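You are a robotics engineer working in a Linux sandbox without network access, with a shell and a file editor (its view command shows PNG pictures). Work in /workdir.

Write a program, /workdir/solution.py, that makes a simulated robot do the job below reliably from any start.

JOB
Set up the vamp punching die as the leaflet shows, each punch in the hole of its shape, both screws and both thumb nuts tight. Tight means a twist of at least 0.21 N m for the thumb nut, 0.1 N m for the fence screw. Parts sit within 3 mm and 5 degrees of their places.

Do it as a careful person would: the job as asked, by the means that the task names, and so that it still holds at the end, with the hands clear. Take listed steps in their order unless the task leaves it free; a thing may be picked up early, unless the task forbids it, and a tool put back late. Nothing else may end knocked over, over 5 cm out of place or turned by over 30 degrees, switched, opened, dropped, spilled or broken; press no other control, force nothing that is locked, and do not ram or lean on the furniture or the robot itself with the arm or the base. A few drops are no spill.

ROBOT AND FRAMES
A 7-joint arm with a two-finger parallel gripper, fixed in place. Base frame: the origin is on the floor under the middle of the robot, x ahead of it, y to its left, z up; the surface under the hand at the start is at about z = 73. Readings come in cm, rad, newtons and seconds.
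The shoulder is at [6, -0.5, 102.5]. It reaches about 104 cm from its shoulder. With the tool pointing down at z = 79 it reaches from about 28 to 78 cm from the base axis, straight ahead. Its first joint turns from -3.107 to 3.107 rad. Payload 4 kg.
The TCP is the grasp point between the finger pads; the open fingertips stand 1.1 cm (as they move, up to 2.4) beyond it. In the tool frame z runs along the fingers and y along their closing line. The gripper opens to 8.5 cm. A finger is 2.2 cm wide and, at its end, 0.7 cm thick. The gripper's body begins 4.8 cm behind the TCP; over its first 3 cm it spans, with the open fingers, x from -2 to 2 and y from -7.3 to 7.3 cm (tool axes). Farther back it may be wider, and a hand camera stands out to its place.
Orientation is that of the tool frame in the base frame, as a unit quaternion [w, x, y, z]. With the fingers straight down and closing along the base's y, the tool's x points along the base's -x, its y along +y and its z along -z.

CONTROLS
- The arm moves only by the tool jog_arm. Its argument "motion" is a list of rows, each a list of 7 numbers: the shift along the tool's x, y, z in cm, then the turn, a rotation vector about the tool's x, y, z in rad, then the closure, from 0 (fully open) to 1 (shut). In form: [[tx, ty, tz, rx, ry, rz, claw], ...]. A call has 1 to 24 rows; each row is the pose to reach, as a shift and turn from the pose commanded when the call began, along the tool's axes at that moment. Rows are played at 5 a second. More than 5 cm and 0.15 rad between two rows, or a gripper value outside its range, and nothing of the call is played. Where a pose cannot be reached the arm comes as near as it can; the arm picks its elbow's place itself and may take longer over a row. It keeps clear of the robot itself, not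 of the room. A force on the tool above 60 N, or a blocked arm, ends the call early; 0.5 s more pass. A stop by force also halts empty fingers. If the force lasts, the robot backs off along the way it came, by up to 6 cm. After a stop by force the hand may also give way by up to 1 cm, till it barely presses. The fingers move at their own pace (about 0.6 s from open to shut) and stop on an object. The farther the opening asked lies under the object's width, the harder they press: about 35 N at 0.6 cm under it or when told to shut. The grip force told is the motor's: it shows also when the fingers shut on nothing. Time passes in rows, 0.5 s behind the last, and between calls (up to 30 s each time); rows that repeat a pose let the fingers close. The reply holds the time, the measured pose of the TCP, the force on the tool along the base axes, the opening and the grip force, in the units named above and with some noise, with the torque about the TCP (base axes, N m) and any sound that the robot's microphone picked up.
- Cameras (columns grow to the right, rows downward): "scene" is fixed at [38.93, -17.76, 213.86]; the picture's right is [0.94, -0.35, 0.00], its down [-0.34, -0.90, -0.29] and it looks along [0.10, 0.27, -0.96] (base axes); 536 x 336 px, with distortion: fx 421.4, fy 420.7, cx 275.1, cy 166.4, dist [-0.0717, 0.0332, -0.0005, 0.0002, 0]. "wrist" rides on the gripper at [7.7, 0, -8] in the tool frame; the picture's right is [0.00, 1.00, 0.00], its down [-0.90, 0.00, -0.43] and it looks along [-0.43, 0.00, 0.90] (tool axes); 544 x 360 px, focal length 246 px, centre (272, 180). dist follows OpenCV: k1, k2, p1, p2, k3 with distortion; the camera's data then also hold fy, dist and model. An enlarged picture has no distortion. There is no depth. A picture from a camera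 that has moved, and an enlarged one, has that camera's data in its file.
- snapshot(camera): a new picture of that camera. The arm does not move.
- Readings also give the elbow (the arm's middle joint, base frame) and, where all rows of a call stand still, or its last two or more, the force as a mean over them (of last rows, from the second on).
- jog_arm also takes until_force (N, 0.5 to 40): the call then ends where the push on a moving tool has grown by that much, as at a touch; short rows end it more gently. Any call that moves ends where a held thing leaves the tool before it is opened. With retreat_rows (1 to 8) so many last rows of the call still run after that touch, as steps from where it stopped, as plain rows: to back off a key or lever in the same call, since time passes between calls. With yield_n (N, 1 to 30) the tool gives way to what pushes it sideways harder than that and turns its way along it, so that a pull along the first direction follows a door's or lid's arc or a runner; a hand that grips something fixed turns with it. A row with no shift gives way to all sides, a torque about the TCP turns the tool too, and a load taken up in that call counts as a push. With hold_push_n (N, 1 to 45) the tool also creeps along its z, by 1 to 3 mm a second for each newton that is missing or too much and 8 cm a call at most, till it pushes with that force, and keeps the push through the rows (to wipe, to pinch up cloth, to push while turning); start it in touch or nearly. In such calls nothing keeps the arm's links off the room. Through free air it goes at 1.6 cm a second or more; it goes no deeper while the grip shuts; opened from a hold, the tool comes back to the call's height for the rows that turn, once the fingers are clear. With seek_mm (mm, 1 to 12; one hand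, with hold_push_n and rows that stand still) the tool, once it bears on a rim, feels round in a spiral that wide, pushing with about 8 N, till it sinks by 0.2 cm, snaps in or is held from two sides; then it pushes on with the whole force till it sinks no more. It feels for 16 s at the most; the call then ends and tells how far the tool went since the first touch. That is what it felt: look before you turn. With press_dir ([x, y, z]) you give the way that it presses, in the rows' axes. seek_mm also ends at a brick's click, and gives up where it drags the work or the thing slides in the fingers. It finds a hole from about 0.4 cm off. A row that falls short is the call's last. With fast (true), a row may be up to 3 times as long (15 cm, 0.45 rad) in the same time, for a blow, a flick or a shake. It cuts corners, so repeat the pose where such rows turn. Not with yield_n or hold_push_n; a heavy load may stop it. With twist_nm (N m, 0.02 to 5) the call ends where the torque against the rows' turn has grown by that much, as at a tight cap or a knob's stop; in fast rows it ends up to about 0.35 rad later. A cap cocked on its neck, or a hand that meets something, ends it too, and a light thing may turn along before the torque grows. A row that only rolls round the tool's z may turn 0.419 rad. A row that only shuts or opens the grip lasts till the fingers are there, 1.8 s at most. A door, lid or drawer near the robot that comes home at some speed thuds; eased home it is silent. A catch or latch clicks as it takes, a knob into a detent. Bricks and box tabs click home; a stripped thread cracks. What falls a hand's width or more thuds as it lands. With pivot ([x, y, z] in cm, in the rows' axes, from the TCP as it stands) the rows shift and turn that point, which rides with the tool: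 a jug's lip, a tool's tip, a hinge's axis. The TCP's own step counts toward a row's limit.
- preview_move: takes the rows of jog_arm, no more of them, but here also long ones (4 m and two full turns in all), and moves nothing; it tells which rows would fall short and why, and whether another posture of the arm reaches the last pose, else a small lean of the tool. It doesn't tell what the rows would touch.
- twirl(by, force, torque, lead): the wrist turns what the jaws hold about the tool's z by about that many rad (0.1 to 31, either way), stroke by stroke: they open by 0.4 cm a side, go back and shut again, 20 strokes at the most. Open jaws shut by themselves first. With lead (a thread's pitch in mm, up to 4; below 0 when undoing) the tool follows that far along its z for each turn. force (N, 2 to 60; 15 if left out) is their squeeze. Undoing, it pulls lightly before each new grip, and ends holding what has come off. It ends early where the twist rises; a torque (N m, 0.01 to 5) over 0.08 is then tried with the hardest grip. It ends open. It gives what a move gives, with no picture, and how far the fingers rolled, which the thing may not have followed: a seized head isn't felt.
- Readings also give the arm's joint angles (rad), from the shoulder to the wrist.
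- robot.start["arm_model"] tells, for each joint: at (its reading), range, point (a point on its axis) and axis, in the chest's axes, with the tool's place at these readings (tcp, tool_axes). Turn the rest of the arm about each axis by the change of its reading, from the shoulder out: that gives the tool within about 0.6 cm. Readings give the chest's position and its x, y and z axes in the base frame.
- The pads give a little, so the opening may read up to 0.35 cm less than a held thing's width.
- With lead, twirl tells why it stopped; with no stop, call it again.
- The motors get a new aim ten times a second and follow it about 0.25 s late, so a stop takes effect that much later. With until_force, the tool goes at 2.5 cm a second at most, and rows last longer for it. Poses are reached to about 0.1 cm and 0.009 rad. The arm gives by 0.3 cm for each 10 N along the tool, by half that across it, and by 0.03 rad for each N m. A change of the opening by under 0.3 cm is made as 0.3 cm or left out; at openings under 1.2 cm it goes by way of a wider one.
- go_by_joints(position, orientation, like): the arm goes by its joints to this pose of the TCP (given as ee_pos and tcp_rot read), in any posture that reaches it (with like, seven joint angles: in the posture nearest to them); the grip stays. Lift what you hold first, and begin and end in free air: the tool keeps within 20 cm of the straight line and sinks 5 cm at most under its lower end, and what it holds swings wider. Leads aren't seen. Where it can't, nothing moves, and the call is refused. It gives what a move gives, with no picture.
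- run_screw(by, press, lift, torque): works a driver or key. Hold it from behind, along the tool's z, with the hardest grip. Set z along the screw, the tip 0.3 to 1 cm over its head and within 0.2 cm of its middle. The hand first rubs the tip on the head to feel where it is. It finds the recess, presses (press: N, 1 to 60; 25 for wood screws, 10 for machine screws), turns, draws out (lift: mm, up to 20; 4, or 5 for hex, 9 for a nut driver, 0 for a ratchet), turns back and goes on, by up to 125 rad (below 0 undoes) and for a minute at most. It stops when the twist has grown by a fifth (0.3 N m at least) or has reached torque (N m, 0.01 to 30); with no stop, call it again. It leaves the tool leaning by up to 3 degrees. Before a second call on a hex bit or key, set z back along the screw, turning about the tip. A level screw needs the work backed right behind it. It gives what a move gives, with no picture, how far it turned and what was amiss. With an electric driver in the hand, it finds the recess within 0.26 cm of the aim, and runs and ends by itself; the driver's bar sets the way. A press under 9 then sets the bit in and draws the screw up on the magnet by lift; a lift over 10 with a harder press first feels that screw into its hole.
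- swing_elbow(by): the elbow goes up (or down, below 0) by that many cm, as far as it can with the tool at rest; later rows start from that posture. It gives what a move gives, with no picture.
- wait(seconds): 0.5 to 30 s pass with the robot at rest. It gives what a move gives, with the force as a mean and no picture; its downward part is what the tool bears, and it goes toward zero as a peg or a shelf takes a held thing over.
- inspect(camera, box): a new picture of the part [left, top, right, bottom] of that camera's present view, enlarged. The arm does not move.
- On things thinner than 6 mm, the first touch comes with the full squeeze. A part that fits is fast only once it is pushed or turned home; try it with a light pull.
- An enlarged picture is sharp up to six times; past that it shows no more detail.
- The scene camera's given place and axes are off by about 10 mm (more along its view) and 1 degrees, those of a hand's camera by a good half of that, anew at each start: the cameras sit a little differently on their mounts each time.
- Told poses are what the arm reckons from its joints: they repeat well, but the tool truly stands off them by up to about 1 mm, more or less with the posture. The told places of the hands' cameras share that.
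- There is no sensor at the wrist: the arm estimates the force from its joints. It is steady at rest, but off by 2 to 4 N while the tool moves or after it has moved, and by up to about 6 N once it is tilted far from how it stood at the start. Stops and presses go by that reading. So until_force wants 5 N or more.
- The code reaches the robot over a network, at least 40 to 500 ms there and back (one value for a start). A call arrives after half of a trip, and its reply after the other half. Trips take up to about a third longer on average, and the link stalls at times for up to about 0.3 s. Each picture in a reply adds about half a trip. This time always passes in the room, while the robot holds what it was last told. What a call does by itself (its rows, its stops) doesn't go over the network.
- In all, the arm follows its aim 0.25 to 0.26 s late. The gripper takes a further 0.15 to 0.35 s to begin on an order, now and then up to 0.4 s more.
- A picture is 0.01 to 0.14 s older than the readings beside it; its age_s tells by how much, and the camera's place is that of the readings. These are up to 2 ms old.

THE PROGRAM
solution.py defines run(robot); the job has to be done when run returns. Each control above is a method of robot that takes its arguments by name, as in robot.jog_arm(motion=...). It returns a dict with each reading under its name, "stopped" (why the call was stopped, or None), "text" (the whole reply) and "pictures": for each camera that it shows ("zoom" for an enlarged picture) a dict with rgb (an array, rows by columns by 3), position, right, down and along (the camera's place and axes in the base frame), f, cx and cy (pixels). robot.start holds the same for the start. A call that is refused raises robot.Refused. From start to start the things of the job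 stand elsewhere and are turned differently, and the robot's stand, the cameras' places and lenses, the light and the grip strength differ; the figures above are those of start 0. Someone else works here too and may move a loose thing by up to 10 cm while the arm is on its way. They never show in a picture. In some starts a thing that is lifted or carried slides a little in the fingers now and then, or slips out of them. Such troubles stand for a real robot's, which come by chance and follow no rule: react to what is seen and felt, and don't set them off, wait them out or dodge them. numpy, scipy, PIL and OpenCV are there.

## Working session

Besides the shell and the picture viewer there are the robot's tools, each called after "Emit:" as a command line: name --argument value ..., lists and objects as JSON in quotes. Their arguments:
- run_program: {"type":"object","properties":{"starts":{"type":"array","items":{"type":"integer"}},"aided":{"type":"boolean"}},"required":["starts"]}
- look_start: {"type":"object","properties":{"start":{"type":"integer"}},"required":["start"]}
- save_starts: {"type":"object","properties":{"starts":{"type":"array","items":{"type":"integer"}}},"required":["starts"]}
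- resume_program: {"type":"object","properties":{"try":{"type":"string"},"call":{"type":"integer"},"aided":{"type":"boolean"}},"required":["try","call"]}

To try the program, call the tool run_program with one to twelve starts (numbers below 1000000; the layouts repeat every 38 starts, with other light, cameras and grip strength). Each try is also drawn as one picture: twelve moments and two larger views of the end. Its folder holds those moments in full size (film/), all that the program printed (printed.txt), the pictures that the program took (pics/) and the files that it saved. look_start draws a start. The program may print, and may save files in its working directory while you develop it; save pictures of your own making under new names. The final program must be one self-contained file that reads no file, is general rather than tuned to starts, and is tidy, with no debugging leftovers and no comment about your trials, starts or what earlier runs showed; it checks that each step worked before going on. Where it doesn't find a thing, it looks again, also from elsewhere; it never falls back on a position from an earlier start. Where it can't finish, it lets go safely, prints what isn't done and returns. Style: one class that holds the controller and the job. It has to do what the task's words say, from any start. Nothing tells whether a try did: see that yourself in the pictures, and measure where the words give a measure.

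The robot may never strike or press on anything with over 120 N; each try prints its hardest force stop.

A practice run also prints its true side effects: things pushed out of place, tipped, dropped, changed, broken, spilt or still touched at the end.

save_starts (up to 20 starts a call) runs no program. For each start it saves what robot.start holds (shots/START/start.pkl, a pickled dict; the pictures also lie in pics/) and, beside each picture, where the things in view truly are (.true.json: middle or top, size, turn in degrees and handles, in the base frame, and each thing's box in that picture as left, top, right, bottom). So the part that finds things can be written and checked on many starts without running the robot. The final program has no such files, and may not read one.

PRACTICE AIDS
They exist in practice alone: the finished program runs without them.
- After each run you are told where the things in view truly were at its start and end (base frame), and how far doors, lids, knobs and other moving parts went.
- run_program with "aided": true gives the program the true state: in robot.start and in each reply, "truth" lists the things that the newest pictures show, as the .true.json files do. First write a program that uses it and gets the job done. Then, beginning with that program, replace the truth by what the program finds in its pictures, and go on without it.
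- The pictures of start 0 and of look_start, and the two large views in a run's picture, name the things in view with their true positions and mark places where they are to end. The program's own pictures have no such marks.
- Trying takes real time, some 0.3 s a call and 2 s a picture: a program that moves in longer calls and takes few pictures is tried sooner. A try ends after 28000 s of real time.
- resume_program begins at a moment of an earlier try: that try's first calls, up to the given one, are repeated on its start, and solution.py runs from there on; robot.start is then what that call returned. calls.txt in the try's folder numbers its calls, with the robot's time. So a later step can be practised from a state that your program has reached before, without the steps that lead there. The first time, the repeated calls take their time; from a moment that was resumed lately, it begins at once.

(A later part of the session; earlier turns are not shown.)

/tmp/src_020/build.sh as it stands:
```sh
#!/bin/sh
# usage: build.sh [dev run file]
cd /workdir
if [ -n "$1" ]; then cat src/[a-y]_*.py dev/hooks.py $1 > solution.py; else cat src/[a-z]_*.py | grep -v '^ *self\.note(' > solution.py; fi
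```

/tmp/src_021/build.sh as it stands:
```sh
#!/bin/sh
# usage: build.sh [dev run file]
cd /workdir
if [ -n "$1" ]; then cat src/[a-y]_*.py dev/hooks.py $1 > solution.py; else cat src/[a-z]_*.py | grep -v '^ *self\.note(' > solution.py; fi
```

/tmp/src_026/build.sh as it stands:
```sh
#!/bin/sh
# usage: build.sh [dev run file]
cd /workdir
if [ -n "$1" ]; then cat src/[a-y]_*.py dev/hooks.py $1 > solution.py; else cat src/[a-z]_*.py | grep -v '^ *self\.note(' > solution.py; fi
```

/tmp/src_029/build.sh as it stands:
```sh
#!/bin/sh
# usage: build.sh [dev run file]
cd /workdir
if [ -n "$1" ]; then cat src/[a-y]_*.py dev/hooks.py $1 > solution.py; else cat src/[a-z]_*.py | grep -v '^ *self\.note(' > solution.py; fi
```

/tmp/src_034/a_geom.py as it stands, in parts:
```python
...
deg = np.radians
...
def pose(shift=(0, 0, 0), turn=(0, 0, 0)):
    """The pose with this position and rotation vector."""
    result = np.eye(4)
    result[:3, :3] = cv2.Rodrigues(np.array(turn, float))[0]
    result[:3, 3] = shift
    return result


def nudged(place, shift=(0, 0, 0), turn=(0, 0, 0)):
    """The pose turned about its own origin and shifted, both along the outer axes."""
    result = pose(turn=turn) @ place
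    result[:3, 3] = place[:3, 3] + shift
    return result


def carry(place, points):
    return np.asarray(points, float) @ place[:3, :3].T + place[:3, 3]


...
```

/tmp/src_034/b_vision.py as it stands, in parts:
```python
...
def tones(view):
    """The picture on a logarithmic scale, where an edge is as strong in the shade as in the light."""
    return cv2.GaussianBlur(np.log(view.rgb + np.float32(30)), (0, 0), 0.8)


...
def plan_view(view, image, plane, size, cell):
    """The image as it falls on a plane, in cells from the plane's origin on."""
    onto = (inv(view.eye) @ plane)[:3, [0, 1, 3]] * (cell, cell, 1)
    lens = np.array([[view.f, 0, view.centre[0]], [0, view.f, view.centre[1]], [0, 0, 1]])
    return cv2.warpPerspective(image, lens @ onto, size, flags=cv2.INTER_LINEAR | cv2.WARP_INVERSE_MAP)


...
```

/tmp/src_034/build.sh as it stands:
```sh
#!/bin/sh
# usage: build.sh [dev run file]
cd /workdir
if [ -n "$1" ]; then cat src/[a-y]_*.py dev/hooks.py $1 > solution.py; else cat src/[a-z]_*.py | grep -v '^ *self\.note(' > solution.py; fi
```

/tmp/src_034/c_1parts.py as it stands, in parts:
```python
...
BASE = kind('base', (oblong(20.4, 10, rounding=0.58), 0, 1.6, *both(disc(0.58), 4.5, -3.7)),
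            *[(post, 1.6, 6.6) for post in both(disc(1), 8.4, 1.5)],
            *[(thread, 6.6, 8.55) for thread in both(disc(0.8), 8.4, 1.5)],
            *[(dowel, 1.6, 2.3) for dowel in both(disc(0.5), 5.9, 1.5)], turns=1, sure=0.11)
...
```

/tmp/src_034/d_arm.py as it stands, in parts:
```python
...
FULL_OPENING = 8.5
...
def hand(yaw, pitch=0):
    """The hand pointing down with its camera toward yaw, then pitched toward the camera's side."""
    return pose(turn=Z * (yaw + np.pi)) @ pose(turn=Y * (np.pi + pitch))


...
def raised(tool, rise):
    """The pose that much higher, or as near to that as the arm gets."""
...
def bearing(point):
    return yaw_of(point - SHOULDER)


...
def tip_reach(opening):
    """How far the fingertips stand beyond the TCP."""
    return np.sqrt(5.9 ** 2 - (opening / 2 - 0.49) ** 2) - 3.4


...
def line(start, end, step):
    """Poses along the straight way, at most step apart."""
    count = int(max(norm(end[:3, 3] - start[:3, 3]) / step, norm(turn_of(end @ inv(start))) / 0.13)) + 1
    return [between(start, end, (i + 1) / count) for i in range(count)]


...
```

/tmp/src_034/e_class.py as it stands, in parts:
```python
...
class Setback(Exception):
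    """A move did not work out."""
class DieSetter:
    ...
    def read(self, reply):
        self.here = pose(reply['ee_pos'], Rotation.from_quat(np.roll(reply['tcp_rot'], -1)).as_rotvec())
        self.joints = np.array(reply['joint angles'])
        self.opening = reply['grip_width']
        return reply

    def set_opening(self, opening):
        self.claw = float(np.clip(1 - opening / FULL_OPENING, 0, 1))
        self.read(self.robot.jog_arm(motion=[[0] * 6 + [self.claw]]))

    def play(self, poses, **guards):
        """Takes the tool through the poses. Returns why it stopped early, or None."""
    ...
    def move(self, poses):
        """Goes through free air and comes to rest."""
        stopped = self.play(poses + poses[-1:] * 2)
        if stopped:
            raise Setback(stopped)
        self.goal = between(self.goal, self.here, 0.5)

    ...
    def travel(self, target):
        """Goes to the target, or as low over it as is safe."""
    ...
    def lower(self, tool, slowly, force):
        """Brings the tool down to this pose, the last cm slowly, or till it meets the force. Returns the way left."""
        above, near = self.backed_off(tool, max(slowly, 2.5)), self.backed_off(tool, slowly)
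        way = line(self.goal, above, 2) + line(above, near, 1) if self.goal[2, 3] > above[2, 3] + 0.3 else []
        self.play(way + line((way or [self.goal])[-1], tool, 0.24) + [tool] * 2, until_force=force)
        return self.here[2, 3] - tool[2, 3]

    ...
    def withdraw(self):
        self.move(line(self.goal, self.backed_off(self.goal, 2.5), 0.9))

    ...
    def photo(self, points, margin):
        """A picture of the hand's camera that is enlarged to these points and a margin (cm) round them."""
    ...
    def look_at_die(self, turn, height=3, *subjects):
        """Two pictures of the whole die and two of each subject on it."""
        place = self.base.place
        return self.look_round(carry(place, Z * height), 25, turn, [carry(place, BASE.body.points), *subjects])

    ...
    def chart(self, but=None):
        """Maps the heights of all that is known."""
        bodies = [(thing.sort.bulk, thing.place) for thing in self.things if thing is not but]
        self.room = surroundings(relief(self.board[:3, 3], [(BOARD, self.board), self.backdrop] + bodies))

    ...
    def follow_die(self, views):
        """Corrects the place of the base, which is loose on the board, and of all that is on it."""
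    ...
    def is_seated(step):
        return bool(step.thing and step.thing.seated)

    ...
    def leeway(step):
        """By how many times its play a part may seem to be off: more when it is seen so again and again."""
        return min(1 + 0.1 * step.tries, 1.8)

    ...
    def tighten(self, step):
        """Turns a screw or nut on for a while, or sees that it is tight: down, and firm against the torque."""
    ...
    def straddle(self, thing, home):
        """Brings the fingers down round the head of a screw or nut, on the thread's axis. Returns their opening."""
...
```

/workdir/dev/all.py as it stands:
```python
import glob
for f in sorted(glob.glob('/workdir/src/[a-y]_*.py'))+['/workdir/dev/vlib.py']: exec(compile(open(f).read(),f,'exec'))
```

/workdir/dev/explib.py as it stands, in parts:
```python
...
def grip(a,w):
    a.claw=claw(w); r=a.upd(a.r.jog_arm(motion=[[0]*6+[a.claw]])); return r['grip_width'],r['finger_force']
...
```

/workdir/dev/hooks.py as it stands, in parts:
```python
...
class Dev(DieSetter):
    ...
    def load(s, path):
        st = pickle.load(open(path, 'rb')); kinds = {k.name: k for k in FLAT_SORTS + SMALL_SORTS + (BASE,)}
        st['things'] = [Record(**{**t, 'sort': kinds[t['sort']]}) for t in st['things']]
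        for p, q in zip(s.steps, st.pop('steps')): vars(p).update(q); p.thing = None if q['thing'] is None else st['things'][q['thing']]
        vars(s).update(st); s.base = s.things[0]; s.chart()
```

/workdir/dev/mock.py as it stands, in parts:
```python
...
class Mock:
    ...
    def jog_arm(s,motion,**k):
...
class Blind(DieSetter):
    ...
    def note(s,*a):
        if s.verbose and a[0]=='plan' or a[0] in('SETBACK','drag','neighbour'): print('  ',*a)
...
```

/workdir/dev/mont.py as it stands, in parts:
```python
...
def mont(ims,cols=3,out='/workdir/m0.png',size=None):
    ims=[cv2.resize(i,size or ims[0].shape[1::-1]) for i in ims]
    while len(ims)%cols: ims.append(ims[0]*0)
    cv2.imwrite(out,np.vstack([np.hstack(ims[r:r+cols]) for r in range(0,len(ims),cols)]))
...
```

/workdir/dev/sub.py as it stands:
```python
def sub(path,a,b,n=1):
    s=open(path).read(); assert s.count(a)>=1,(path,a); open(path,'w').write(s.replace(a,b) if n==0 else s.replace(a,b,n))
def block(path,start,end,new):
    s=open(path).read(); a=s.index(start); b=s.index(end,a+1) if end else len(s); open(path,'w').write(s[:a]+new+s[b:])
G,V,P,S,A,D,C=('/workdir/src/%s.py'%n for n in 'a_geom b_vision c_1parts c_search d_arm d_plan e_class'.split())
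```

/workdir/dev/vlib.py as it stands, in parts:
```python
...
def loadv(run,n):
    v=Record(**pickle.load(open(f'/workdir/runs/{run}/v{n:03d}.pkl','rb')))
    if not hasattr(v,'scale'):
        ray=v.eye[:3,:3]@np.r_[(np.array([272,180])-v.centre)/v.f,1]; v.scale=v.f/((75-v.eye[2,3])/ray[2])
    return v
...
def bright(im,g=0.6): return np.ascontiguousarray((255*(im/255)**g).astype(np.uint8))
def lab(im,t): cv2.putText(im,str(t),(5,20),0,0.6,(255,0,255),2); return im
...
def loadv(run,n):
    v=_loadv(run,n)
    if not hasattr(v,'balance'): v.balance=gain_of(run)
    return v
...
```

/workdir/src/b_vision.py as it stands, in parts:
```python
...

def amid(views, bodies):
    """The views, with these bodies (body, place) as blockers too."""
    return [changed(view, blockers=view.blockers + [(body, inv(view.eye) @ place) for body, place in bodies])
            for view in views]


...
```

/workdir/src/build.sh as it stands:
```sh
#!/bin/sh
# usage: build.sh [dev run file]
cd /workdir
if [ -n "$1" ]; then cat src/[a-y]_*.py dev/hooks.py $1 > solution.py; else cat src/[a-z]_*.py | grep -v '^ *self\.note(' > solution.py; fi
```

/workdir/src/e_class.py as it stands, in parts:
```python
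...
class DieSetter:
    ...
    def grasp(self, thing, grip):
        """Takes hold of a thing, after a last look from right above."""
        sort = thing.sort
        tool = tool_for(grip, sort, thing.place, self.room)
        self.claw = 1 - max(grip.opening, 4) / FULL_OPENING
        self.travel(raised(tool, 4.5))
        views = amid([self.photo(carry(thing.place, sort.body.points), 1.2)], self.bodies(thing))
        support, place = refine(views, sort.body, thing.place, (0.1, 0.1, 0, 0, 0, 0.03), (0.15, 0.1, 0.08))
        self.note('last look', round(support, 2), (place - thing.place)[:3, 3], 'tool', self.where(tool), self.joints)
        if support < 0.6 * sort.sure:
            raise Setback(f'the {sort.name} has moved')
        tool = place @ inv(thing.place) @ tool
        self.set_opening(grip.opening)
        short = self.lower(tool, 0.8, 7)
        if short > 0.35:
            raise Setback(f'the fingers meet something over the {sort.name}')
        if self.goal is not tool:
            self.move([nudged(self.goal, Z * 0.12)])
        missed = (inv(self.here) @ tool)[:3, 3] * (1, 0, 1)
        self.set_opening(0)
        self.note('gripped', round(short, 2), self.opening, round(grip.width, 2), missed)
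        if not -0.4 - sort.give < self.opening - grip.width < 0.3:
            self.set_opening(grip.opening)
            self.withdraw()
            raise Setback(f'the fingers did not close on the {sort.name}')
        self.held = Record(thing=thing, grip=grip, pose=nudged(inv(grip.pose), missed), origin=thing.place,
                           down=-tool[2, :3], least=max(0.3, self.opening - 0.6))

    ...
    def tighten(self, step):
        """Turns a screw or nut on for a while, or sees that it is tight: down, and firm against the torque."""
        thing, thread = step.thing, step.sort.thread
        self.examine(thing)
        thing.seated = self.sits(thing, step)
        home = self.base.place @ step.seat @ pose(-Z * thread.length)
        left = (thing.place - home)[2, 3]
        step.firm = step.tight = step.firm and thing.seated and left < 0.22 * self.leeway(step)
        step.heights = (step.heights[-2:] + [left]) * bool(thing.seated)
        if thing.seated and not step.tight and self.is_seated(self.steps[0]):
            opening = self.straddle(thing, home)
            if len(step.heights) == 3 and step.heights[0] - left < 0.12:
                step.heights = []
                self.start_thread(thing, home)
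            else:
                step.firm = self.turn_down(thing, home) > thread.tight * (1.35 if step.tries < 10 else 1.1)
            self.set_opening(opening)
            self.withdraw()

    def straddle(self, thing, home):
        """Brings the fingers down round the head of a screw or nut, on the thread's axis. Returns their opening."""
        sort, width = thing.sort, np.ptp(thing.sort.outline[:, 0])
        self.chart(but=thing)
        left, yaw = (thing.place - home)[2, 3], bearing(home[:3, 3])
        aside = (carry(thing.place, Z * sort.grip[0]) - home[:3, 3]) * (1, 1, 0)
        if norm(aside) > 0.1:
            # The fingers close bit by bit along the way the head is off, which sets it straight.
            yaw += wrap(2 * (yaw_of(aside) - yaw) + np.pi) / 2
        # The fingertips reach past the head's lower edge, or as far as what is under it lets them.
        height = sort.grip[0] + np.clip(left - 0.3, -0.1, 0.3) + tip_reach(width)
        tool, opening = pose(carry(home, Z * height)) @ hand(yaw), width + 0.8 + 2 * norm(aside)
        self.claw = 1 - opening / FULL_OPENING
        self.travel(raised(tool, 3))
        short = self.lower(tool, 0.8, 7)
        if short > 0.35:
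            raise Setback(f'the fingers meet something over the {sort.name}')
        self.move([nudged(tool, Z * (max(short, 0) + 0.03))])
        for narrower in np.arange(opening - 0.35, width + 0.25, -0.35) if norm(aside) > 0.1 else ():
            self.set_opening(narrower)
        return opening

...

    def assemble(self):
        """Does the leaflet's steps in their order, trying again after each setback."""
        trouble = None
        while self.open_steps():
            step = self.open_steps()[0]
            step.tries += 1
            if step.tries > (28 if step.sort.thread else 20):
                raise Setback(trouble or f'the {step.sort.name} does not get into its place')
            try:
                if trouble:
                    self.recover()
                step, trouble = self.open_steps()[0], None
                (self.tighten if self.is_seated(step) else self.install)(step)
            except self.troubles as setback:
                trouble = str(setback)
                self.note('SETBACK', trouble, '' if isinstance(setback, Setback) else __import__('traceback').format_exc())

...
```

Emit:
resume_program --try "034_start88" --call 257 --aided true

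```text
start 88: the program ran to its end; ended at 916 s after 22 calls; force stops 0; side effects: none; picture: runs/047_start88/film.png
truly, at the start (base frame, cm): nylon pad middle [43.1, 60.8, 74.4], turned -45.0 degrees; brass fence middle [45.6, 32.2, 74.4], turned -45.0 degrees; guide plate middle [34.7, 56.6, 74.4], turned -45.0 degrees; strike plate middle [28.3, 50.2, 75.1], turned -45.0 degrees; round punch middle [67.2, 19.9, 75.7], turned -153.0 degrees; round punch middle [64.6, 25.2, 75.7], turned 7.0 degrees; diamond punch middle [72.2, 16.3, 75.7], turned 88.0 degrees; diamond punch middle [65.8, 13.6, 75.7], turned 177.0 degrees; slot punch middle [57.6, 17.9, 74.5], turned -61.0 degrees; slot punch middle [71.2, 4.3, 74.5], turned 30.0 degrees; large punch middle [63.4, 17.9, 75.7], turned 97.0 degrees; rubber spring middle [68.3, 39.4, 75.1], turned 143.0 degrees; bronze bush middle [79.1, 28.8, 74.6], turned -120.0 degrees; rubber spring middle [37.9, 38.3, 75.1], turned 149.0 degrees; bronze bush middle [80.5, 10.3, 74.6], turned -59.0 degrees; thumb nut middle [52.0, 22.4, 74.7], turned 170.0 degrees
truly, at the end (base frame, cm): nylon pad middle [43.1, 60.8, 74.4], turned -45.0 degrees; brass fence middle [50.1, 36.6, 76.0], turned -45.0 degrees; guide plate middle [34.7, 56.6, 74.4], turned -45.0 degrees; strike plate middle [28.3, 50.2, 75.1], turned -45.0 degrees; round punch middle [67.2, 19.9, 75.7], turned -153.0 degrees; round punch middle [64.6, 25.2, 75.7], turned 7.0 degrees; diamond punch middle [72.2, 16.3, 75.7], turned 88.0 degrees; slot punch middle [57.6, 17.9, 74.5], turned -61.0 degrees; slot punch middle [71.2, 4.3, 74.5], turned 30.0 degrees; large punch middle [63.4, 17.9, 75.7], turned 97.0 degrees; rubber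 spring middle [68.3, 39.4, 75.1], turned 143.0 degrees; bronze bush middle [79.1, 28.8, 74.6], turned -120.0 degrees; rubber spring middle [37.9, 38.3, 75.1], turned 149.0 degrees; bronze bush middle [80.5, 10.3, 74.6], turned -59.0 degrees; thumb nut middle [52.0, 22.4, 74.7], turned 170.0 degrees; thumb nut middle [46.0, 14.3, 74.7], turned 47.0 degrees
```

```bash
cd /workdir && cat runs/047_start88/log.txt | cut -c1-900; cat > /tmp/t.py <<'E'
exec(open('/workdir/dev/all.py').read())
ims=[lab(bright(loadv('047_start88',n).rgb[:,:,::-1],.75),n) for n in range(11)]+[bright(loadv('046_start88',2).rgb[:,:,::-1],.75)]
mont(ims,3,'/workdir/m0.png')
E
OPENBLAS_NUM_THREADS=1 python3 /tmp/t.py
```

```text
   v0   v1   v2   v3   v4   v5   v6   v7[13 t898 r10 c1] []
   v8   v9   v10
```

View /workdir/m0.png

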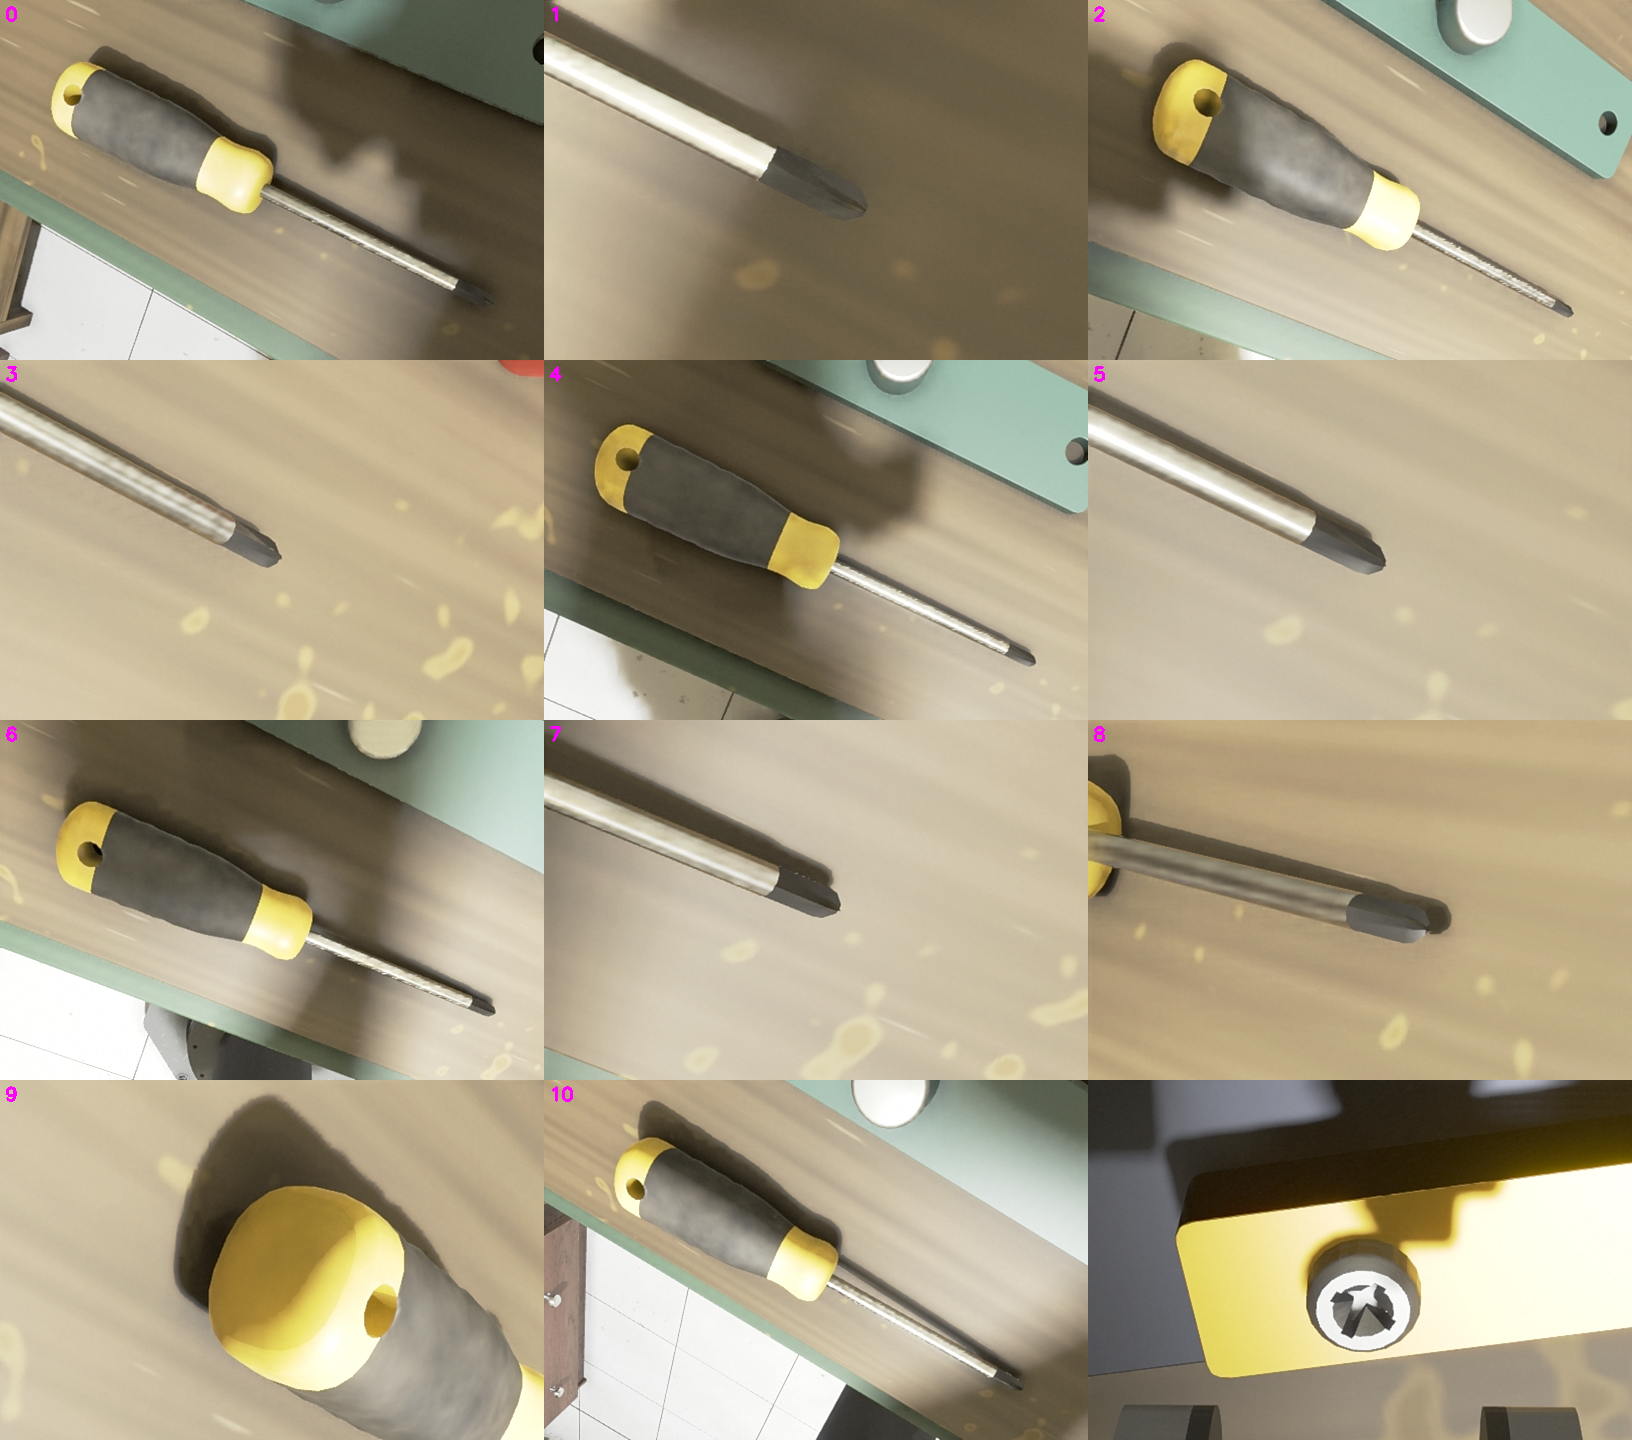

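```bash
cd /workdir
cat > dev/run_y.py <<'E'
import traceback
def run(robot):
    s = Dev(robot); s.load('/workdir/runs/034_start88/state_t257.pkl'); s.goal = s.here
    def entry():
        r = s.robot.snapshot(camera='wrist'); T = r['truth']
        return [t for t in T if 'fence screw' in t['name'] and norm(np.array(t['centre'])[:2] - home[:2, 3]) < 3][0]
    def truth(): return (y0 - entry()['yaw'] + 180) % 360 - 180
    for n, step in enumerate(s.steps[1:2]):
      try:
        thing, th = step.thing, step.sort.thread; width = np.ptp(thing.sort.outline[:, 0])
        s.chart(); s.follow_die(s.look_at_die(0)[0]); home = s.base.place @ step.seat @ pose(-Z * th.length)
        s.chart(but=thing); y0 = entry()['yaw']
        yaw = y0 + 30 * round((np.degrees(bearing(home[:3, 3])) - y0) / 30)
        tool = pose(carry(home, Z * (thing.sort.grip[0] + 0.06 + tip_reach(width)))) @ hand(deg(yaw))
        s.claw = 1 - (width + 0.8) / FULL_OPENING
        s.travel(raised(tool, 3)); s.lower(tool, 1, 6)
        at = lambda h: tool @ pose(turn=Z * deg(h))
        def undo(to):
            for k in range(6):
                if truth() < to: break
                s.move(line(s.goal, at(10), 1)); s.set_opening(0); s.play([at(10 - 2 * i) for i in range(1, 13)]); s.set_opening(width + 0.8)
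            s.note('undone', truth())
        for speed, wide in ((22, 0.8), (22, 2.5), (10, 0.8), (10, 2.5)):
            undo(-6); out = []
            for k in range(5):
                s.claw = 1 - (width + wide) / FULL_OPENING
                s.move(line(s.goal, at(4 * k - 3 * speed), 1)); s.claw = 1
                rows = [[0, 0, 0, 0, 0, float(deg(speed) * i), 1] for i in range(1, 7)]
                r = s.read(s.robot.jog_arm(motion=rows)); s.goal = s.goal @ pose(turn=Z * rows[-1][5])
                s.set_opening(width + 0.8)
                out.append('%.0f(%.2f%s)' % (truth(), r['grip_width'], r['stopped'] or ''))
            s.note('impacts', speed, wide, *out)
        s.move(line(s.goal, at(truth()), 1)); out = []
        b = s.read(s.robot.wait(seconds=0.5))['force'][2]; s.set_opening(0)
        for i in range(1, 12):
            st = s.play([nudged(s.goal, Z * 0.1)]); r = s.read(s.robot.wait(seconds=0.5)); out.append('%.1f/%.2f' % (r['force'][2] - b, s.opening))
            if st or s.opening < 0.7: break
        s.note('pull', *out); s.set_opening(2); s.withdraw()
      except Exception: s.note(traceback.format_exc())
E
src/build.sh dev/run_y.py
```

```text
(no output)
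```

Emit:
resume_program --try "034_start88" --call 257 --aided true

```text
start 88: the program ran to its end; ended at 955 s after 43 calls; force stops 0; side effects: vd screw0 is still touched; picture: runs/048_start88/film.png
truly, at the start (base frame, cm): nylon pad middle [43.1, 60.8, 74.4], turned -45.0 degrees; brass fence middle [45.6, 32.2, 74.4], turned -45.0 degrees; guide plate middle [34.7, 56.6, 74.4], turned -45.0 degrees; strike plate middle [28.3, 50.2, 75.1], turned -45.0 degrees; round punch middle [67.2, 19.9, 75.7], turned -153.0 degrees; round punch middle [64.6, 25.2, 75.7], turned 7.0 degrees; diamond punch middle [72.2, 16.3, 75.7], turned 88.0 degrees; diamond punch middle [65.8, 13.6, 75.7], turned 177.0 degrees; slot punch middle [57.6, 17.9, 74.5], turned -61.0 degrees; slot punch middle [71.2, 4.3, 74.5], turned 30.0 degrees; large punch middle [63.4, 17.9, 75.7], turned 97.0 degrees; rubber spring middle [68.3, 39.4, 75.1], turned 143.0 degrees; bronze bush middle [79.1, 28.8, 74.6], turned -120.0 degrees; rubber spring middle [37.9, 38.3, 75.1], turned 149.0 degrees; bronze bush middle [80.5, 10.3, 74.6], turned -59.0 degrees; thumb nut middle [52.0, 22.4, 74.7], turned 170.0 degrees
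truly, at the end (base frame, cm): nylon pad middle [43.1, 60.8, 74.4], turned -45.0 degrees; brass fence middle [50.1, 36.6, 76.0], turned -45.0 degrees; guide plate middle [34.7, 56.6, 74.4], turned -45.0 degrees; strike plate middle [28.3, 50.2, 75.1], turned -45.0 degrees; round punch middle [67.2, 19.9, 75.7], turned -153.0 degrees; round punch middle [64.6, 25.2, 75.7], turned 7.0 degrees; diamond punch middle [72.2, 16.3, 75.7], turned 88.0 degrees; slot punch middle [57.6, 17.9, 74.5], turned -61.0 degrees; slot punch middle [71.2, 4.3, 74.5], turned 30.0 degrees; large punch middle [63.4, 17.9, 75.7], turned 97.0 degrees; rubber spring middle [68.3, 39.4, 75.1], turned 143.0 degrees; bronze bush middle [79.1, 28.8, 74.6], turned -120.0 degrees; rubber spring middle [37.9, 38.3, 75.1], turned 149.0 degrees; bronze bush middle [80.5, 10.3, 74.6], turned -59.0 degrees; thumb nut middle [52.0, 22.4, 74.7], turned 170.0 degrees; fence screw middle [46.9, 39.8, 75.8], turned -175.0 degrees
```

```bash
cd /workdir && cat runs/048_start88/log.txt | cut -c1-900
```

```text
   v0   v1[4 t892 r5 c1] die 0.58 [0.01 0.00 0.00 t0 h-0.1]
[14 t905 r24 c1] undone -14.0
[38 t950 r91 c1] impacts 22 0.8 0(1.07) 0(1.07) 1(1.07) 1(1.07) 1(0.00stopped in row 3: the held thing left the tool; the commanded pose is now the measured one)
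[42 t955 r96 c1] Traceback (most recent call last):
  File "solution.py", line 1953, in run
    undo(-6); out = []
    ~~~~^^^^
  File "solution.py", line 1950, in undo
    s.move(line(s.goal, at(10), 1)); s.set_opening(0); s.play([at(10 - 2 * i) for i in range(1, 13)]); s.set_opening(width + 0.8)
                                                       ~~~~~~^^^^^^^^^^^^^^^^^^^^^^^^^^^^^^^^^^^^^^^^
  File "solution.py", line 1197, in play
    reply = self.read(self.robot.jog_arm(motion=rows, **guards))
                      ~~~~~~~~~~~~~~~~~~^^^^^^^^^^^^^^^^^^^^^^^
  File "solution.py", line 1902, in call
    try: r = a(**kw)
             ~^^^^^^
           ~~~~~~~~~~~~^^
Refused: row 1 steps farther than a row can; nothing moved
```

```bash
cd /workdir && python3 - <<'E'
s=open('dev/run_y.py').read()
a=s.index("        for speed, wide in"); b=s.index("      except Exception")
s=s[:a]+'''        for h in (0, 15):
            s.move(line(s.goal, at(h), 1)); out = []
            s.set_opening(0); b = s.read(s.robot.wait(seconds=0.5))['force'][2]
            for i in range(1, 12):
                st = s.play([nudged(s.goal, Z * 0.1)]); r = s.read(s.robot.wait(seconds=0.5)); out.append('%.1f/%.2f/%.2f' % (r['force'][2] - b, s.opening, (s.here - tool)[2, 3]))
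                if st or s.opening < 0.7: break
            s.note('pull', *out); s.set_opening(width + 0.8); s.lower(tool, 1, 6)
        for speed, wide, n in ((22, 0.8, 4), (22, 2.5, 4), (10, 0.8, 6), (22, 0, 3)):
            undo(-6); out = []
            for k in range(5):
                s.claw = 1 - (width + max(wide, 0.8)) / FULL_OPENING
                s.move(line(s.goal, at(6 * k - 2 * speed), 1)); s.claw = 1
                if not wide: s.set_opening(0)
                rows = [[0, 0, 0, 0, 0, float(deg(speed) * i), 1] for i in range(1, n + 1)]
                r = s.read(s.robot.jog_arm(motion=rows)); s.goal = s.here if r['stopped'] else s.goal @ pose(turn=Z * rows[-1][5])
                z = (s.here - tool)[2, 3]; s.set_opening(width + 0.8)
                out.append('%.0f(%.2f z%.2f%s)' % (truth(), r['grip_width'], z, (r['stopped'] or '')[:25]))
            s.note('impacts', speed, wide, *out)
        s.withdraw()
'''+s[b:]
s=s.replace('+ 0.06 +','+ 0.02 +')
open('dev/run_y.py','w').write(s)
E
src/build.sh dev/run_y.py
```

```text
(no output)
```

Emit:
resume_program --try "034_start88" --call 257 --aided true

```text
start 88: the program ran to its end; ended at 1137 s after 176 calls; force stops 0; side effects: none; picture: runs/049_start88/film.png
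truly, at the start (base frame, cm): nylon pad middle [43.1, 60.8, 74.4], turned -45.0 degrees; brass fence middle [45.6, 32.2, 74.4], turned -45.0 degrees; guide plate middle [34.7, 56.6, 74.4], turned -45.0 degrees; strike plate middle [28.3, 50.2, 75.1], turned -45.0 degrees; round punch middle [67.2, 19.9, 75.7], turned -153.0 degrees; round punch middle [64.6, 25.2, 75.7], turned 7.0 degrees; diamond punch middle [72.2, 16.3, 75.7], turned 88.0 degrees; diamond punch middle [65.8, 13.6, 75.7], turned 177.0 degrees; slot punch middle [57.6, 17.9, 74.5], turned -61.0 degrees; slot punch middle [71.2, 4.3, 74.5], turned 30.0 degrees; large punch middle [63.4, 17.9, 75.7], turned 97.0 degrees; rubber spring middle [68.3, 39.4, 75.1], turned 143.0 degrees; bronze bush middle [79.1, 28.8, 74.6], turned -120.0 degrees; rubber spring middle [37.9, 38.3, 75.1], turned 149.0 degrees; bronze bush middle [80.5, 10.3, 74.6], turned -59.0 degrees; thumb nut middle [52.0, 22.4, 74.7], turned 170.0 degrees
truly, at the end (base frame, cm): nylon pad middle [43.1, 60.8, 74.4], turned -45.0 degrees; brass fence middle [50.0, 36.5, 76.0], turned -44.0 degrees; guide plate middle [34.6, 56.6, 74.4], turned -45.0 degrees; strike plate middle [28.3, 50.2, 75.1], turned -45.0 degrees; round punch middle [67.2, 19.9, 75.7], turned -153.0 degrees; round punch middle [64.5, 25.3, 75.7], turned 7.0 degrees; slot punch middle [57.6, 17.9, 74.5], turned -61.0 degrees; slot punch middle [71.2, 4.3, 74.5], turned 30.0 degrees; large punch middle [63.3, 18.0, 75.7], turned 97.0 degrees; rubber spring middle [68.3, 39.5, 75.1], turned 143.0 degrees; bronze bush middle [79.1, 28.8, 74.6], turned -120.0 degrees; rubber spring middle [37.9, 38.3, 75.1], turned 149.0 degrees; bronze bush middle [80.4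, 10.3, 74.6], turned -59.0 degrees; thumb nut middle [52.0, 22.4, 74.7], turned 170.0 degrees; fence screw middle [46.8, 39.6, 75.8], turned -173.0 degrees; thumb nut middle [46.0, 14.4, 74.7], turned 47.0 degrees
```

```bash
cd /workdir && cat runs/049_start88/log.txt | cut -c1-900
```

```text
   v0   v1[4 t892 r5 c1] die 0.58 [0.01 0.00 0.00 t0 h-0.1]
[32 t925 r89 c1] pull -3.3/1.05/-0.01 -6.8/1.05/-0.00 -9.2/1.05/-0.00 -11.0/1.05/0.01 -12.4/1.05/0.05 -11.2/1.05/0.05 -12.8/1.05/0.10 -15.8/1.05/0.26 -16.2/1.05/0.32 -16.4/1.05/0.37 -17.0/1.05/0.52
[59 t956 r172 c1] pull -0.4/1.05/0.01 -1.5/1.05/0.01 -4.1/1.05/0.02 -3.5/1.05/0.02 -6.1/1.05/0.02 -6.9/1.05/0.03 -8.8/1.05/0.03 -10.8/1.05/0.04 -12.1/1.05/0.05 -13.6/1.05/0.06 -14.2/1.05/0.13
[68 t968 r195 c1] undone -16.0
[88 t1004 r260 c2] impacts 22 0.8 -5(1.05 z0.04) -5(1.05 z0.06) -4(1.05 z0.04) -3(1.07 z0.02) -3(1.07 z0.04)
[95 t1013 r279 c2] undone -16.0
[115 t1048 r324 c2] impacts 22 2.5 -7(0.00 z0.35stopped in row 3: the hel) -4(1.05 z-0.00) -3(1.05 z0.03) -2(1.05 z0.03) -1(1.07 z0.04)
[122 t1057 r342 c2] undone -16.0
[142 t1088 r393 c2] impacts 10 0.8 -4(1.05 z0.02) -4(1.05 z0.04) -4(1.05 z0.04) -3(1.05 z0.03) -2(1.07 z0.02)
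[149 t1097 r415 c2] undone -16.0
[174 t1135 r483 c2] impacts 22 0 -2(1.05 z0.03) -1(1.05 z0.02) -1(1.05 z0.03) -1(1.05 z0.04) -1(1.05 z0.06)
```

```bash
cd /workdir
python3 - <<'E'
s=open('dev/run_y.py').read()
a=s.index("        for h in (0, 15)"); b=s.index("      except Exception")
s=s[:a]+'''        def push(first, n):
            out = []
            s.set_opening(0); b = s.read(s.robot.wait(seconds=0.5))['force'][2]; z = s.here[2, 3]
            for i in range(1, n):
                st = s.play([nudged(s.goal, -Z * 0.15)]); r = s.read(s.robot.wait(seconds=0.5)); out.append('%.0f/%.2f' % (r['force'][2] - b, s.here[2, 3] - z))
                if st or s.opening < 0.7 or r['force'][2] - b > 48: break
            s.note('push', s.opening, r['finger_force'], *out); s.play([s.here] * 2); s.set_opening(width + 0.8)
        for h in (0, 15):
            first = nudged(at(h), Z * 0.14); s.move(line(s.goal, first, 1)); push(first, 16)
        s.withdraw()
        post = pose(carry(s.base.place, (-8.4, 1.5, 5.0 + tip_reach(1)))) @ hand(deg(yaw))
        s.travel(raised(post, 6)); s.lower(post, 1, 6); push(post, 18)
        s.withdraw(); s.withdraw(); s.withdraw()
'''+s[b:]
open('dev/run_y.py','w').write(s)
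E
src/build.sh dev/run_y.py
```

```text
(no output)
```

Emit:
resume_program --try "034_start88" --call 257 --aided true

```text
start 88: the program ran to its end; ended at 969 s after 68 calls; force stops 0; side effects: none; picture: runs/050_start88/film.png
truly, at the start (base frame, cm): nylon pad middle [43.1, 60.8, 74.4], turned -45.0 degrees; brass fence middle [45.6, 32.2, 74.4], turned -45.0 degrees; guide plate middle [34.7, 56.6, 74.4], turned -45.0 degrees; strike plate middle [28.3, 50.2, 75.1], turned -45.0 degrees; round punch middle [67.2, 19.9, 75.7], turned -153.0 degrees; round punch middle [64.6, 25.2, 75.7], turned 7.0 degrees; diamond punch middle [72.2, 16.3, 75.7], turned 88.0 degrees; diamond punch middle [65.8, 13.6, 75.7], turned 177.0 degrees; slot punch middle [57.6, 17.9, 74.5], turned -61.0 degrees; slot punch middle [71.2, 4.3, 74.5], turned 30.0 degrees; large punch middle [63.4, 17.9, 75.7], turned 97.0 degrees; rubber spring middle [68.3, 39.4, 75.1], turned 143.0 degrees; bronze bush middle [79.1, 28.8, 74.6], turned -120.0 degrees; rubber spring middle [37.9, 38.3, 75.1], turned 149.0 degrees; bronze bush middle [80.5, 10.3, 74.6], turned -59.0 degrees; thumb nut middle [52.0, 22.4, 74.7], turned 170.0 degrees
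truly, at the end (base frame, cm): nylon pad middle [43.2, 60.8, 74.4], turned -45.0 degrees; brass fence middle [50.1, 36.7, 76.0], turned -45.0 degrees; guide plate middle [34.7, 56.6, 74.4], turned -45.0 degrees; strike plate middle [28.3, 50.2, 75.1], turned -45.0 degrees; round punch middle [67.3, 19.9, 75.7], turned -153.0 degrees; round punch middle [64.6, 25.2, 75.7], turned 7.0 degrees; diamond punch middle [72.2, 16.3, 75.7], turned 88.0 degrees; slot punch middle [57.6, 17.9, 74.5], turned -61.0 degrees; slot punch middle [71.2, 4.3, 74.5], turned 30.0 degrees; large punch middle [63.4, 18.0, 75.7], turned 97.0 degrees; rubber spring middle [68.3, 39.5, 75.1], turned 143.0 degrees; bronze bush middle [79.1, 28.8, 74.6], turned -120.0 degrees; rubber spring middle [37.9, 38.3, 75.1], turned 149.0 degrees; bronze bush middle [80.5, 10.3, 74.6], turned -59.0 degrees; thumb nut middle [52.0, 22.4, 74.7], turned 170.0 degrees; fence screw middle [46.9, 39.8, 75.8], turned -175.0 degrees
```

```bash
cd /workdir && cat runs/050_start88/log.txt | cut -c1-900
```

```text
   v0   v1[4 t892 r4 c1] die 0.59 [0.03 0.01 0.00 t0 h-0.0]
[14 t906 r27 c1] push 0.0 21.4 2/0.00 8/0.19
[21 t914 r47 c1] push 0.0 20.8 2/0.00
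[62 t962 r159 c1] push 1.01 30.8 3/0.00 4/0.00 7/0.00 9/0.00 12/0.00 13/0.00 16/0.00 17/0.00 19/-0.05 19/-0.07 20/-0.24 20/-0.39 20/-0.51 20/-0.59 20/-0.80 20/-0.94 20/-1.03
```

```bash
cd /workdir
cat > /tmp/e.py <<'E'
exec(open('/workdir/dev/sub.py').read())
sub(C,'''        """Turns a screw or nut on for a while, or sees that it is tight: down, and firm against the torque."""''',
'''        """Turns a screw or nut on for a while; once it is down and firm against the torque, pulls it tight."""''')
sub(C,'''        step.firm = step.tight = step.firm and thing.seated and left < 0.22 * self.leeway(step)
''','''        step.firm = step.firm and thing.seated and left < 0.22 * self.leeway(step)
''')
sub(C,'''        if thing.seated and not step.tight and self.is_seated(self.steps[0]):
            opening = self.straddle(thing, home)
            if len(step.heights) == 3''','''        if thing.seated and self.is_seated(self.steps[0]):
            opening = self.straddle(thing, home)
            if step.firm:
                step.heights = []
                step.firm = step.tight = self.pull_tight(step.sort, home, opening)
            elif len(step.heights) == 3''')
sub(C,"np.clip(left - 0.3, -0.1, 0.3)","np.clip(left - 0.3, -0.2, 0.3)")
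sub(C,'''        if short > 0.35:
            raise Setback(f'the fingers meet something over the {sort.name}')
        self.move([nudged(tool''','''        if short > 0.45:
            raise Setback(f'the fingers meet something over the {sort.name}')
        self.move([nudged(tool''')
sub(C,'''    def assemble(self):''','''    def pull_tight(self, sort, home, opening):
        """Wrenches at a screw or nut with the hardest grip. Returns whether it stands fast as the fingers slip."""
        tool, top, slips = self.goal, home @ pose(Z * sort.body.top), 0
        after = self.photo(carry(home, sort.body.points), 0.5)
        for _ in range(9):
            self.set_opening(0)
            self.play([tool @ pose(turn=Z * angle) for angle in deg([22.5, 45])])
            on_head = abs(self.opening - np.ptp(sort.outline[:, 0])) < 0.3
            self.set_opening(opening)
            self.move(line(self.goal, tool, 1))
            before, after = after, self.photo(carry(home, sort.body.points), 0.5)
            self.note('wrenched', on_head, round(sameness(before, after, top, sort.outline.max()), 3))
            slips = slips + on_head if sameness(before, after, top, sort.outline.max()) > 0.9 else 0
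            if slips == 3:
                return True
        return False

    def assemble(self):''')
sub(V,'''def amid(views, bodies):''','''def sameness(before, after, plane, radius):
    """How alike two views show the patch of a plane round its origin, from -1 to 1."""
    cell = radius / 20
    patches = [plan_view(view, tones(view).mean(2), plane @ pose((-half * cell, -half * cell, 0)), (2 * half,) * 2, cell)
               for view, half in ((before, 13), (after, 18))]
    return cv2.matchTemplate(*patches[::-1], cv2.TM_CCOEFF_NORMED).max()


def amid(views, bodies):''')
E
python3 /tmp/e.py
cat > dev/run_y.py <<'E'
import traceback
class T(Dev):
    def note(s, *a):
        if a[0] == 'wrenched': a = a + (s.truth(),)
        super().note(*a)
    def truth(s):
        T = s.robot.snapshot(camera='wrist')['truth']
        return [-t['yaw'] for t in T if ('fence screw' in t['name'] or 'nut' in t['name']) and norm(np.array(t['centre'])[:2] - s.here[:2, 3]) < 2]
    def pull_tight(s, sort, home, opening):
        tool = s.goal; s.note('as left', s.truth())
        for k in range(2):
            s.set_opening(0); s.play([tool @ pose(turn=-Z * deg(5 * i)) for i in range(1, 11)]); s.set_opening(opening); s.move(line(s.goal, tool, 1))
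        s.note('undone', s.truth())
        pickle.dump(home, open('home_%d.pkl' % len(s.shots), 'wb'))
        return super().pull_tight(sort, home, opening)
def run(robot):
    s = T(robot); s.load('/workdir/runs/034_start36/state_t727.pkl'); s.goal = s.here
    for step in s.steps:
        if step.sort.thread and step.tight:
            try:
                step.tight = False; s.tighten(step); s.note('result', step.tight)
            except Exception: s.note(traceback.format_exc())
E
src/build.sh dev/run_y.py
```

```text
(no output)
```

Emit:
resume_program --try "034_start36" --call 727 --aided true

```text
start 36: the program ran to its end; ended at 2301 s after 235 calls; force stops 0; side effects: none; picture: runs/051_start36/film.png
truly, at the start (base frame, cm): nylon pad middle [58.5, 2.5, 74.4], turned -90.0 degrees; brass fence middle [33.5, -12.6, 74.4], turned 2.0 degrees; guide plate middle [49.5, 5.5, 74.4], turned -90.0 degrees; strike plate middle [40.5, 5.5, 75.1], turned -90.0 degrees; round punch middle [30.0, -27.3, 75.7], turned 26.0 degrees; round punch middle [34.9, -21.7, 75.7], turned 89.0 degrees; diamond punch middle [46.5, -57.9, 75.7], turned 141.0 degrees; diamond punch middle [40.3, -43.9, 75.7], turned -136.0 degrees; slot punch middle [61.5, -19.7, 74.5], turned -59.0 degrees; slot punch middle [34.7, -55.8, 74.5], turned -133.0 degrees; large punch middle [27.7, -40.9, 75.7], turned 174.0 degrees; rubber spring middle [62.1, -11.9, 75.1], turned -168.0 degrees; bronze bush middle [46.1, -44.2, 74.6], turned 158.0 degrees; rubber spring middle [40.5, -18.7, 75.1], turned -164.0 degrees; bronze bush middle [42.6, -63.2, 74.6], turned 123.0 degrees; thumb nut middle [39.3, -25.7, 74.7], turned -83.0 degrees
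truly, at the end (base frame, cm): nylon pad middle [51.5, -19.6, 76.0], turned 90.0 degrees; brass fence middle [46.3, -19.5, 76.0], turned -89.0 degrees; guide plate middle [51.5, -19.6, 78.4], turned -90.0 degrees; strike plate middle [51.5, -19.5, 81.5], turned 90.0 degrees; round punch middle [52.8, -24.1, 78.4], turned 19.0 degrees; diamond punch middle [52.8, -21.1, 78.4], turned 135.0 degrees; diamond punch middle [52.8, -18.1, 78.4], turned -135.0 degrees; thumb nut middle [51.5, -11.1, 81.9], turned -93.0 degrees; thumb nut middle [51.5, -27.9, 81.9], turned -15.0 degrees; fence screw middle [46.3, -24.0, 75.8], turned -18.0 degrees; die base middle [50.0, -19.5, 78.2], turned -90.0 degrees; die job board middle [46.0, -19.5, 74.0], turned -90.0 degrees; die leaflet middle [79.1, -17.8, 86.3], turned -92.0 degrees; cross screwdriver middle [32.0, 4.5, 75.4], turned -90.0 degrees
```

```bash
cd /workdir && cat runs/051_start36/log.txt | cut -c1-200
```

```text
   v0   v1   v2   v3[6 t2008 r5 c1] die 0.32 [0.00 -0.05 0.00 t0 h-0.0]
[6 t2008 r6 c2] examine screw 0.76 [-4.50 -3.72 0.85 t0 h0.1] was [-4.51 -3.70 0.85 t0 h0.1]
[10 t2017 r18 c2] as left [61.0]
[19 t2033 r53 c2] undone [-9.0]
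   v4   v5[26 t2040 r78 c2] wrenched True 0.658 [38.0]
   v6[32 t2047 r104 c2] wrenched True 0.887 [56.0]
   v7[38 t2054 r129 c2] wrenched True 0.899 [58.0]
   v8[44 t2062 r150 c3] wrenched True 0.954 [58.0]
   v9[50 t2068 r173 c3] wrenched True 0.953 [58.0]
   v10[56 t2075 r195 c3] wrenched True 0.749 [59.0]
   v11[62 t2082 r216 c3] wrenched True 0.778 [59.0]
   v12[68 t2088 r235 c3] wrenched True 0.842 [59.0]
   v13[74 t2095 r255 c3] wrenched True 0.976 [59.0]
[76 t2098 r256 c3] result False
   v14   v15   v16   v17[82 t2104 r261 c3] die 0.32 [0.01 -0.04 0.00 t0 h-0.1]
[82 t2104 r262 c4] examine screw 0.84 [4.49 -3.72 0.83 t1 h0.0] was [4.50 -3.71 0.80 t0 h0.0]
[86 t2113 r273 c4] as left [14.0]
[95 t2128 r313 c4] undone [-42.0]
   v18   v19[102 t2135 r337 c4] wrenched True 0.718 [8.0]
   v20[108 t2142 r361 c4] wrenched False 0.916 [15.0]
   v21[114 t2150 r386 c5] wrenched False 0.982 [16.0]
   v22[120 t2157 r417 c5] wrenched False 0.986 [17.0]
   v23[126 t2164 r445 c5] wrenched False 0.976 [17.0]
   v24[132 t2171 r470 c5] wrenched False 0.952 [17.0]
   v25[138 t2178 r495 c5] wrenched False 0.935 [18.0]
   v26[144 t2186 r519 c5] wrenched False 0.938 [18.0]
   v27[150 t2193 r542 c5] wrenched False 0.988 [18.0]
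[152 t2195 r543 c5] result False
   v28   v29   v30   v31[159 t2204 r549 c6] die 0.32 [-0.00 -0.02 0.00 t0 h-0.1]
[159 t2204 r549 c6] examine thumb nut 0.76 [-8.42 1.44 7.11 t2 h5.5] was [-8.43 1.49 7.20 t0 h3.5]
[163 t2211 r553 c6] as left [76.0]
[172 t2226 r581 c6] undone [-13.0]
   v32   v33[179 t2232 r591 c6] wrenched True 0.986 [32.0]
   v34[185 t2238 r604 c6] wrenched True 0.97 [74.0]
   v35[191 t2245 r616 c6] wrenched True 0.994 [93.0]
[193 t2248 r618 c6] result True
   v36   v37   v38   v39[200 t2256 r624 c7] die 0.33 [0.03 0.00 0.00 t0 h-0.1]
[200 t2256 r624 c7] examine thumb nut 0.74 [8.39 1.50 7.12 t1 h-5.6] was [8.38 1.48 7.20 t0 h-3.8]
[204 t2262 r629 c7] as left [-1.0]
[213 t2279 r660 c7] undone [-101.0]
   v40   v41[220 t2285 r672 c7] wrenched True 0.991 [-56.0]
   v42[226 t2292 r684 c7] wrenched True 0.991 [-11.0]
   v43[232 t2298 r697 c7] wrenched True 0.973 [15.0]
[234 t2301 r698 c7] result True
```

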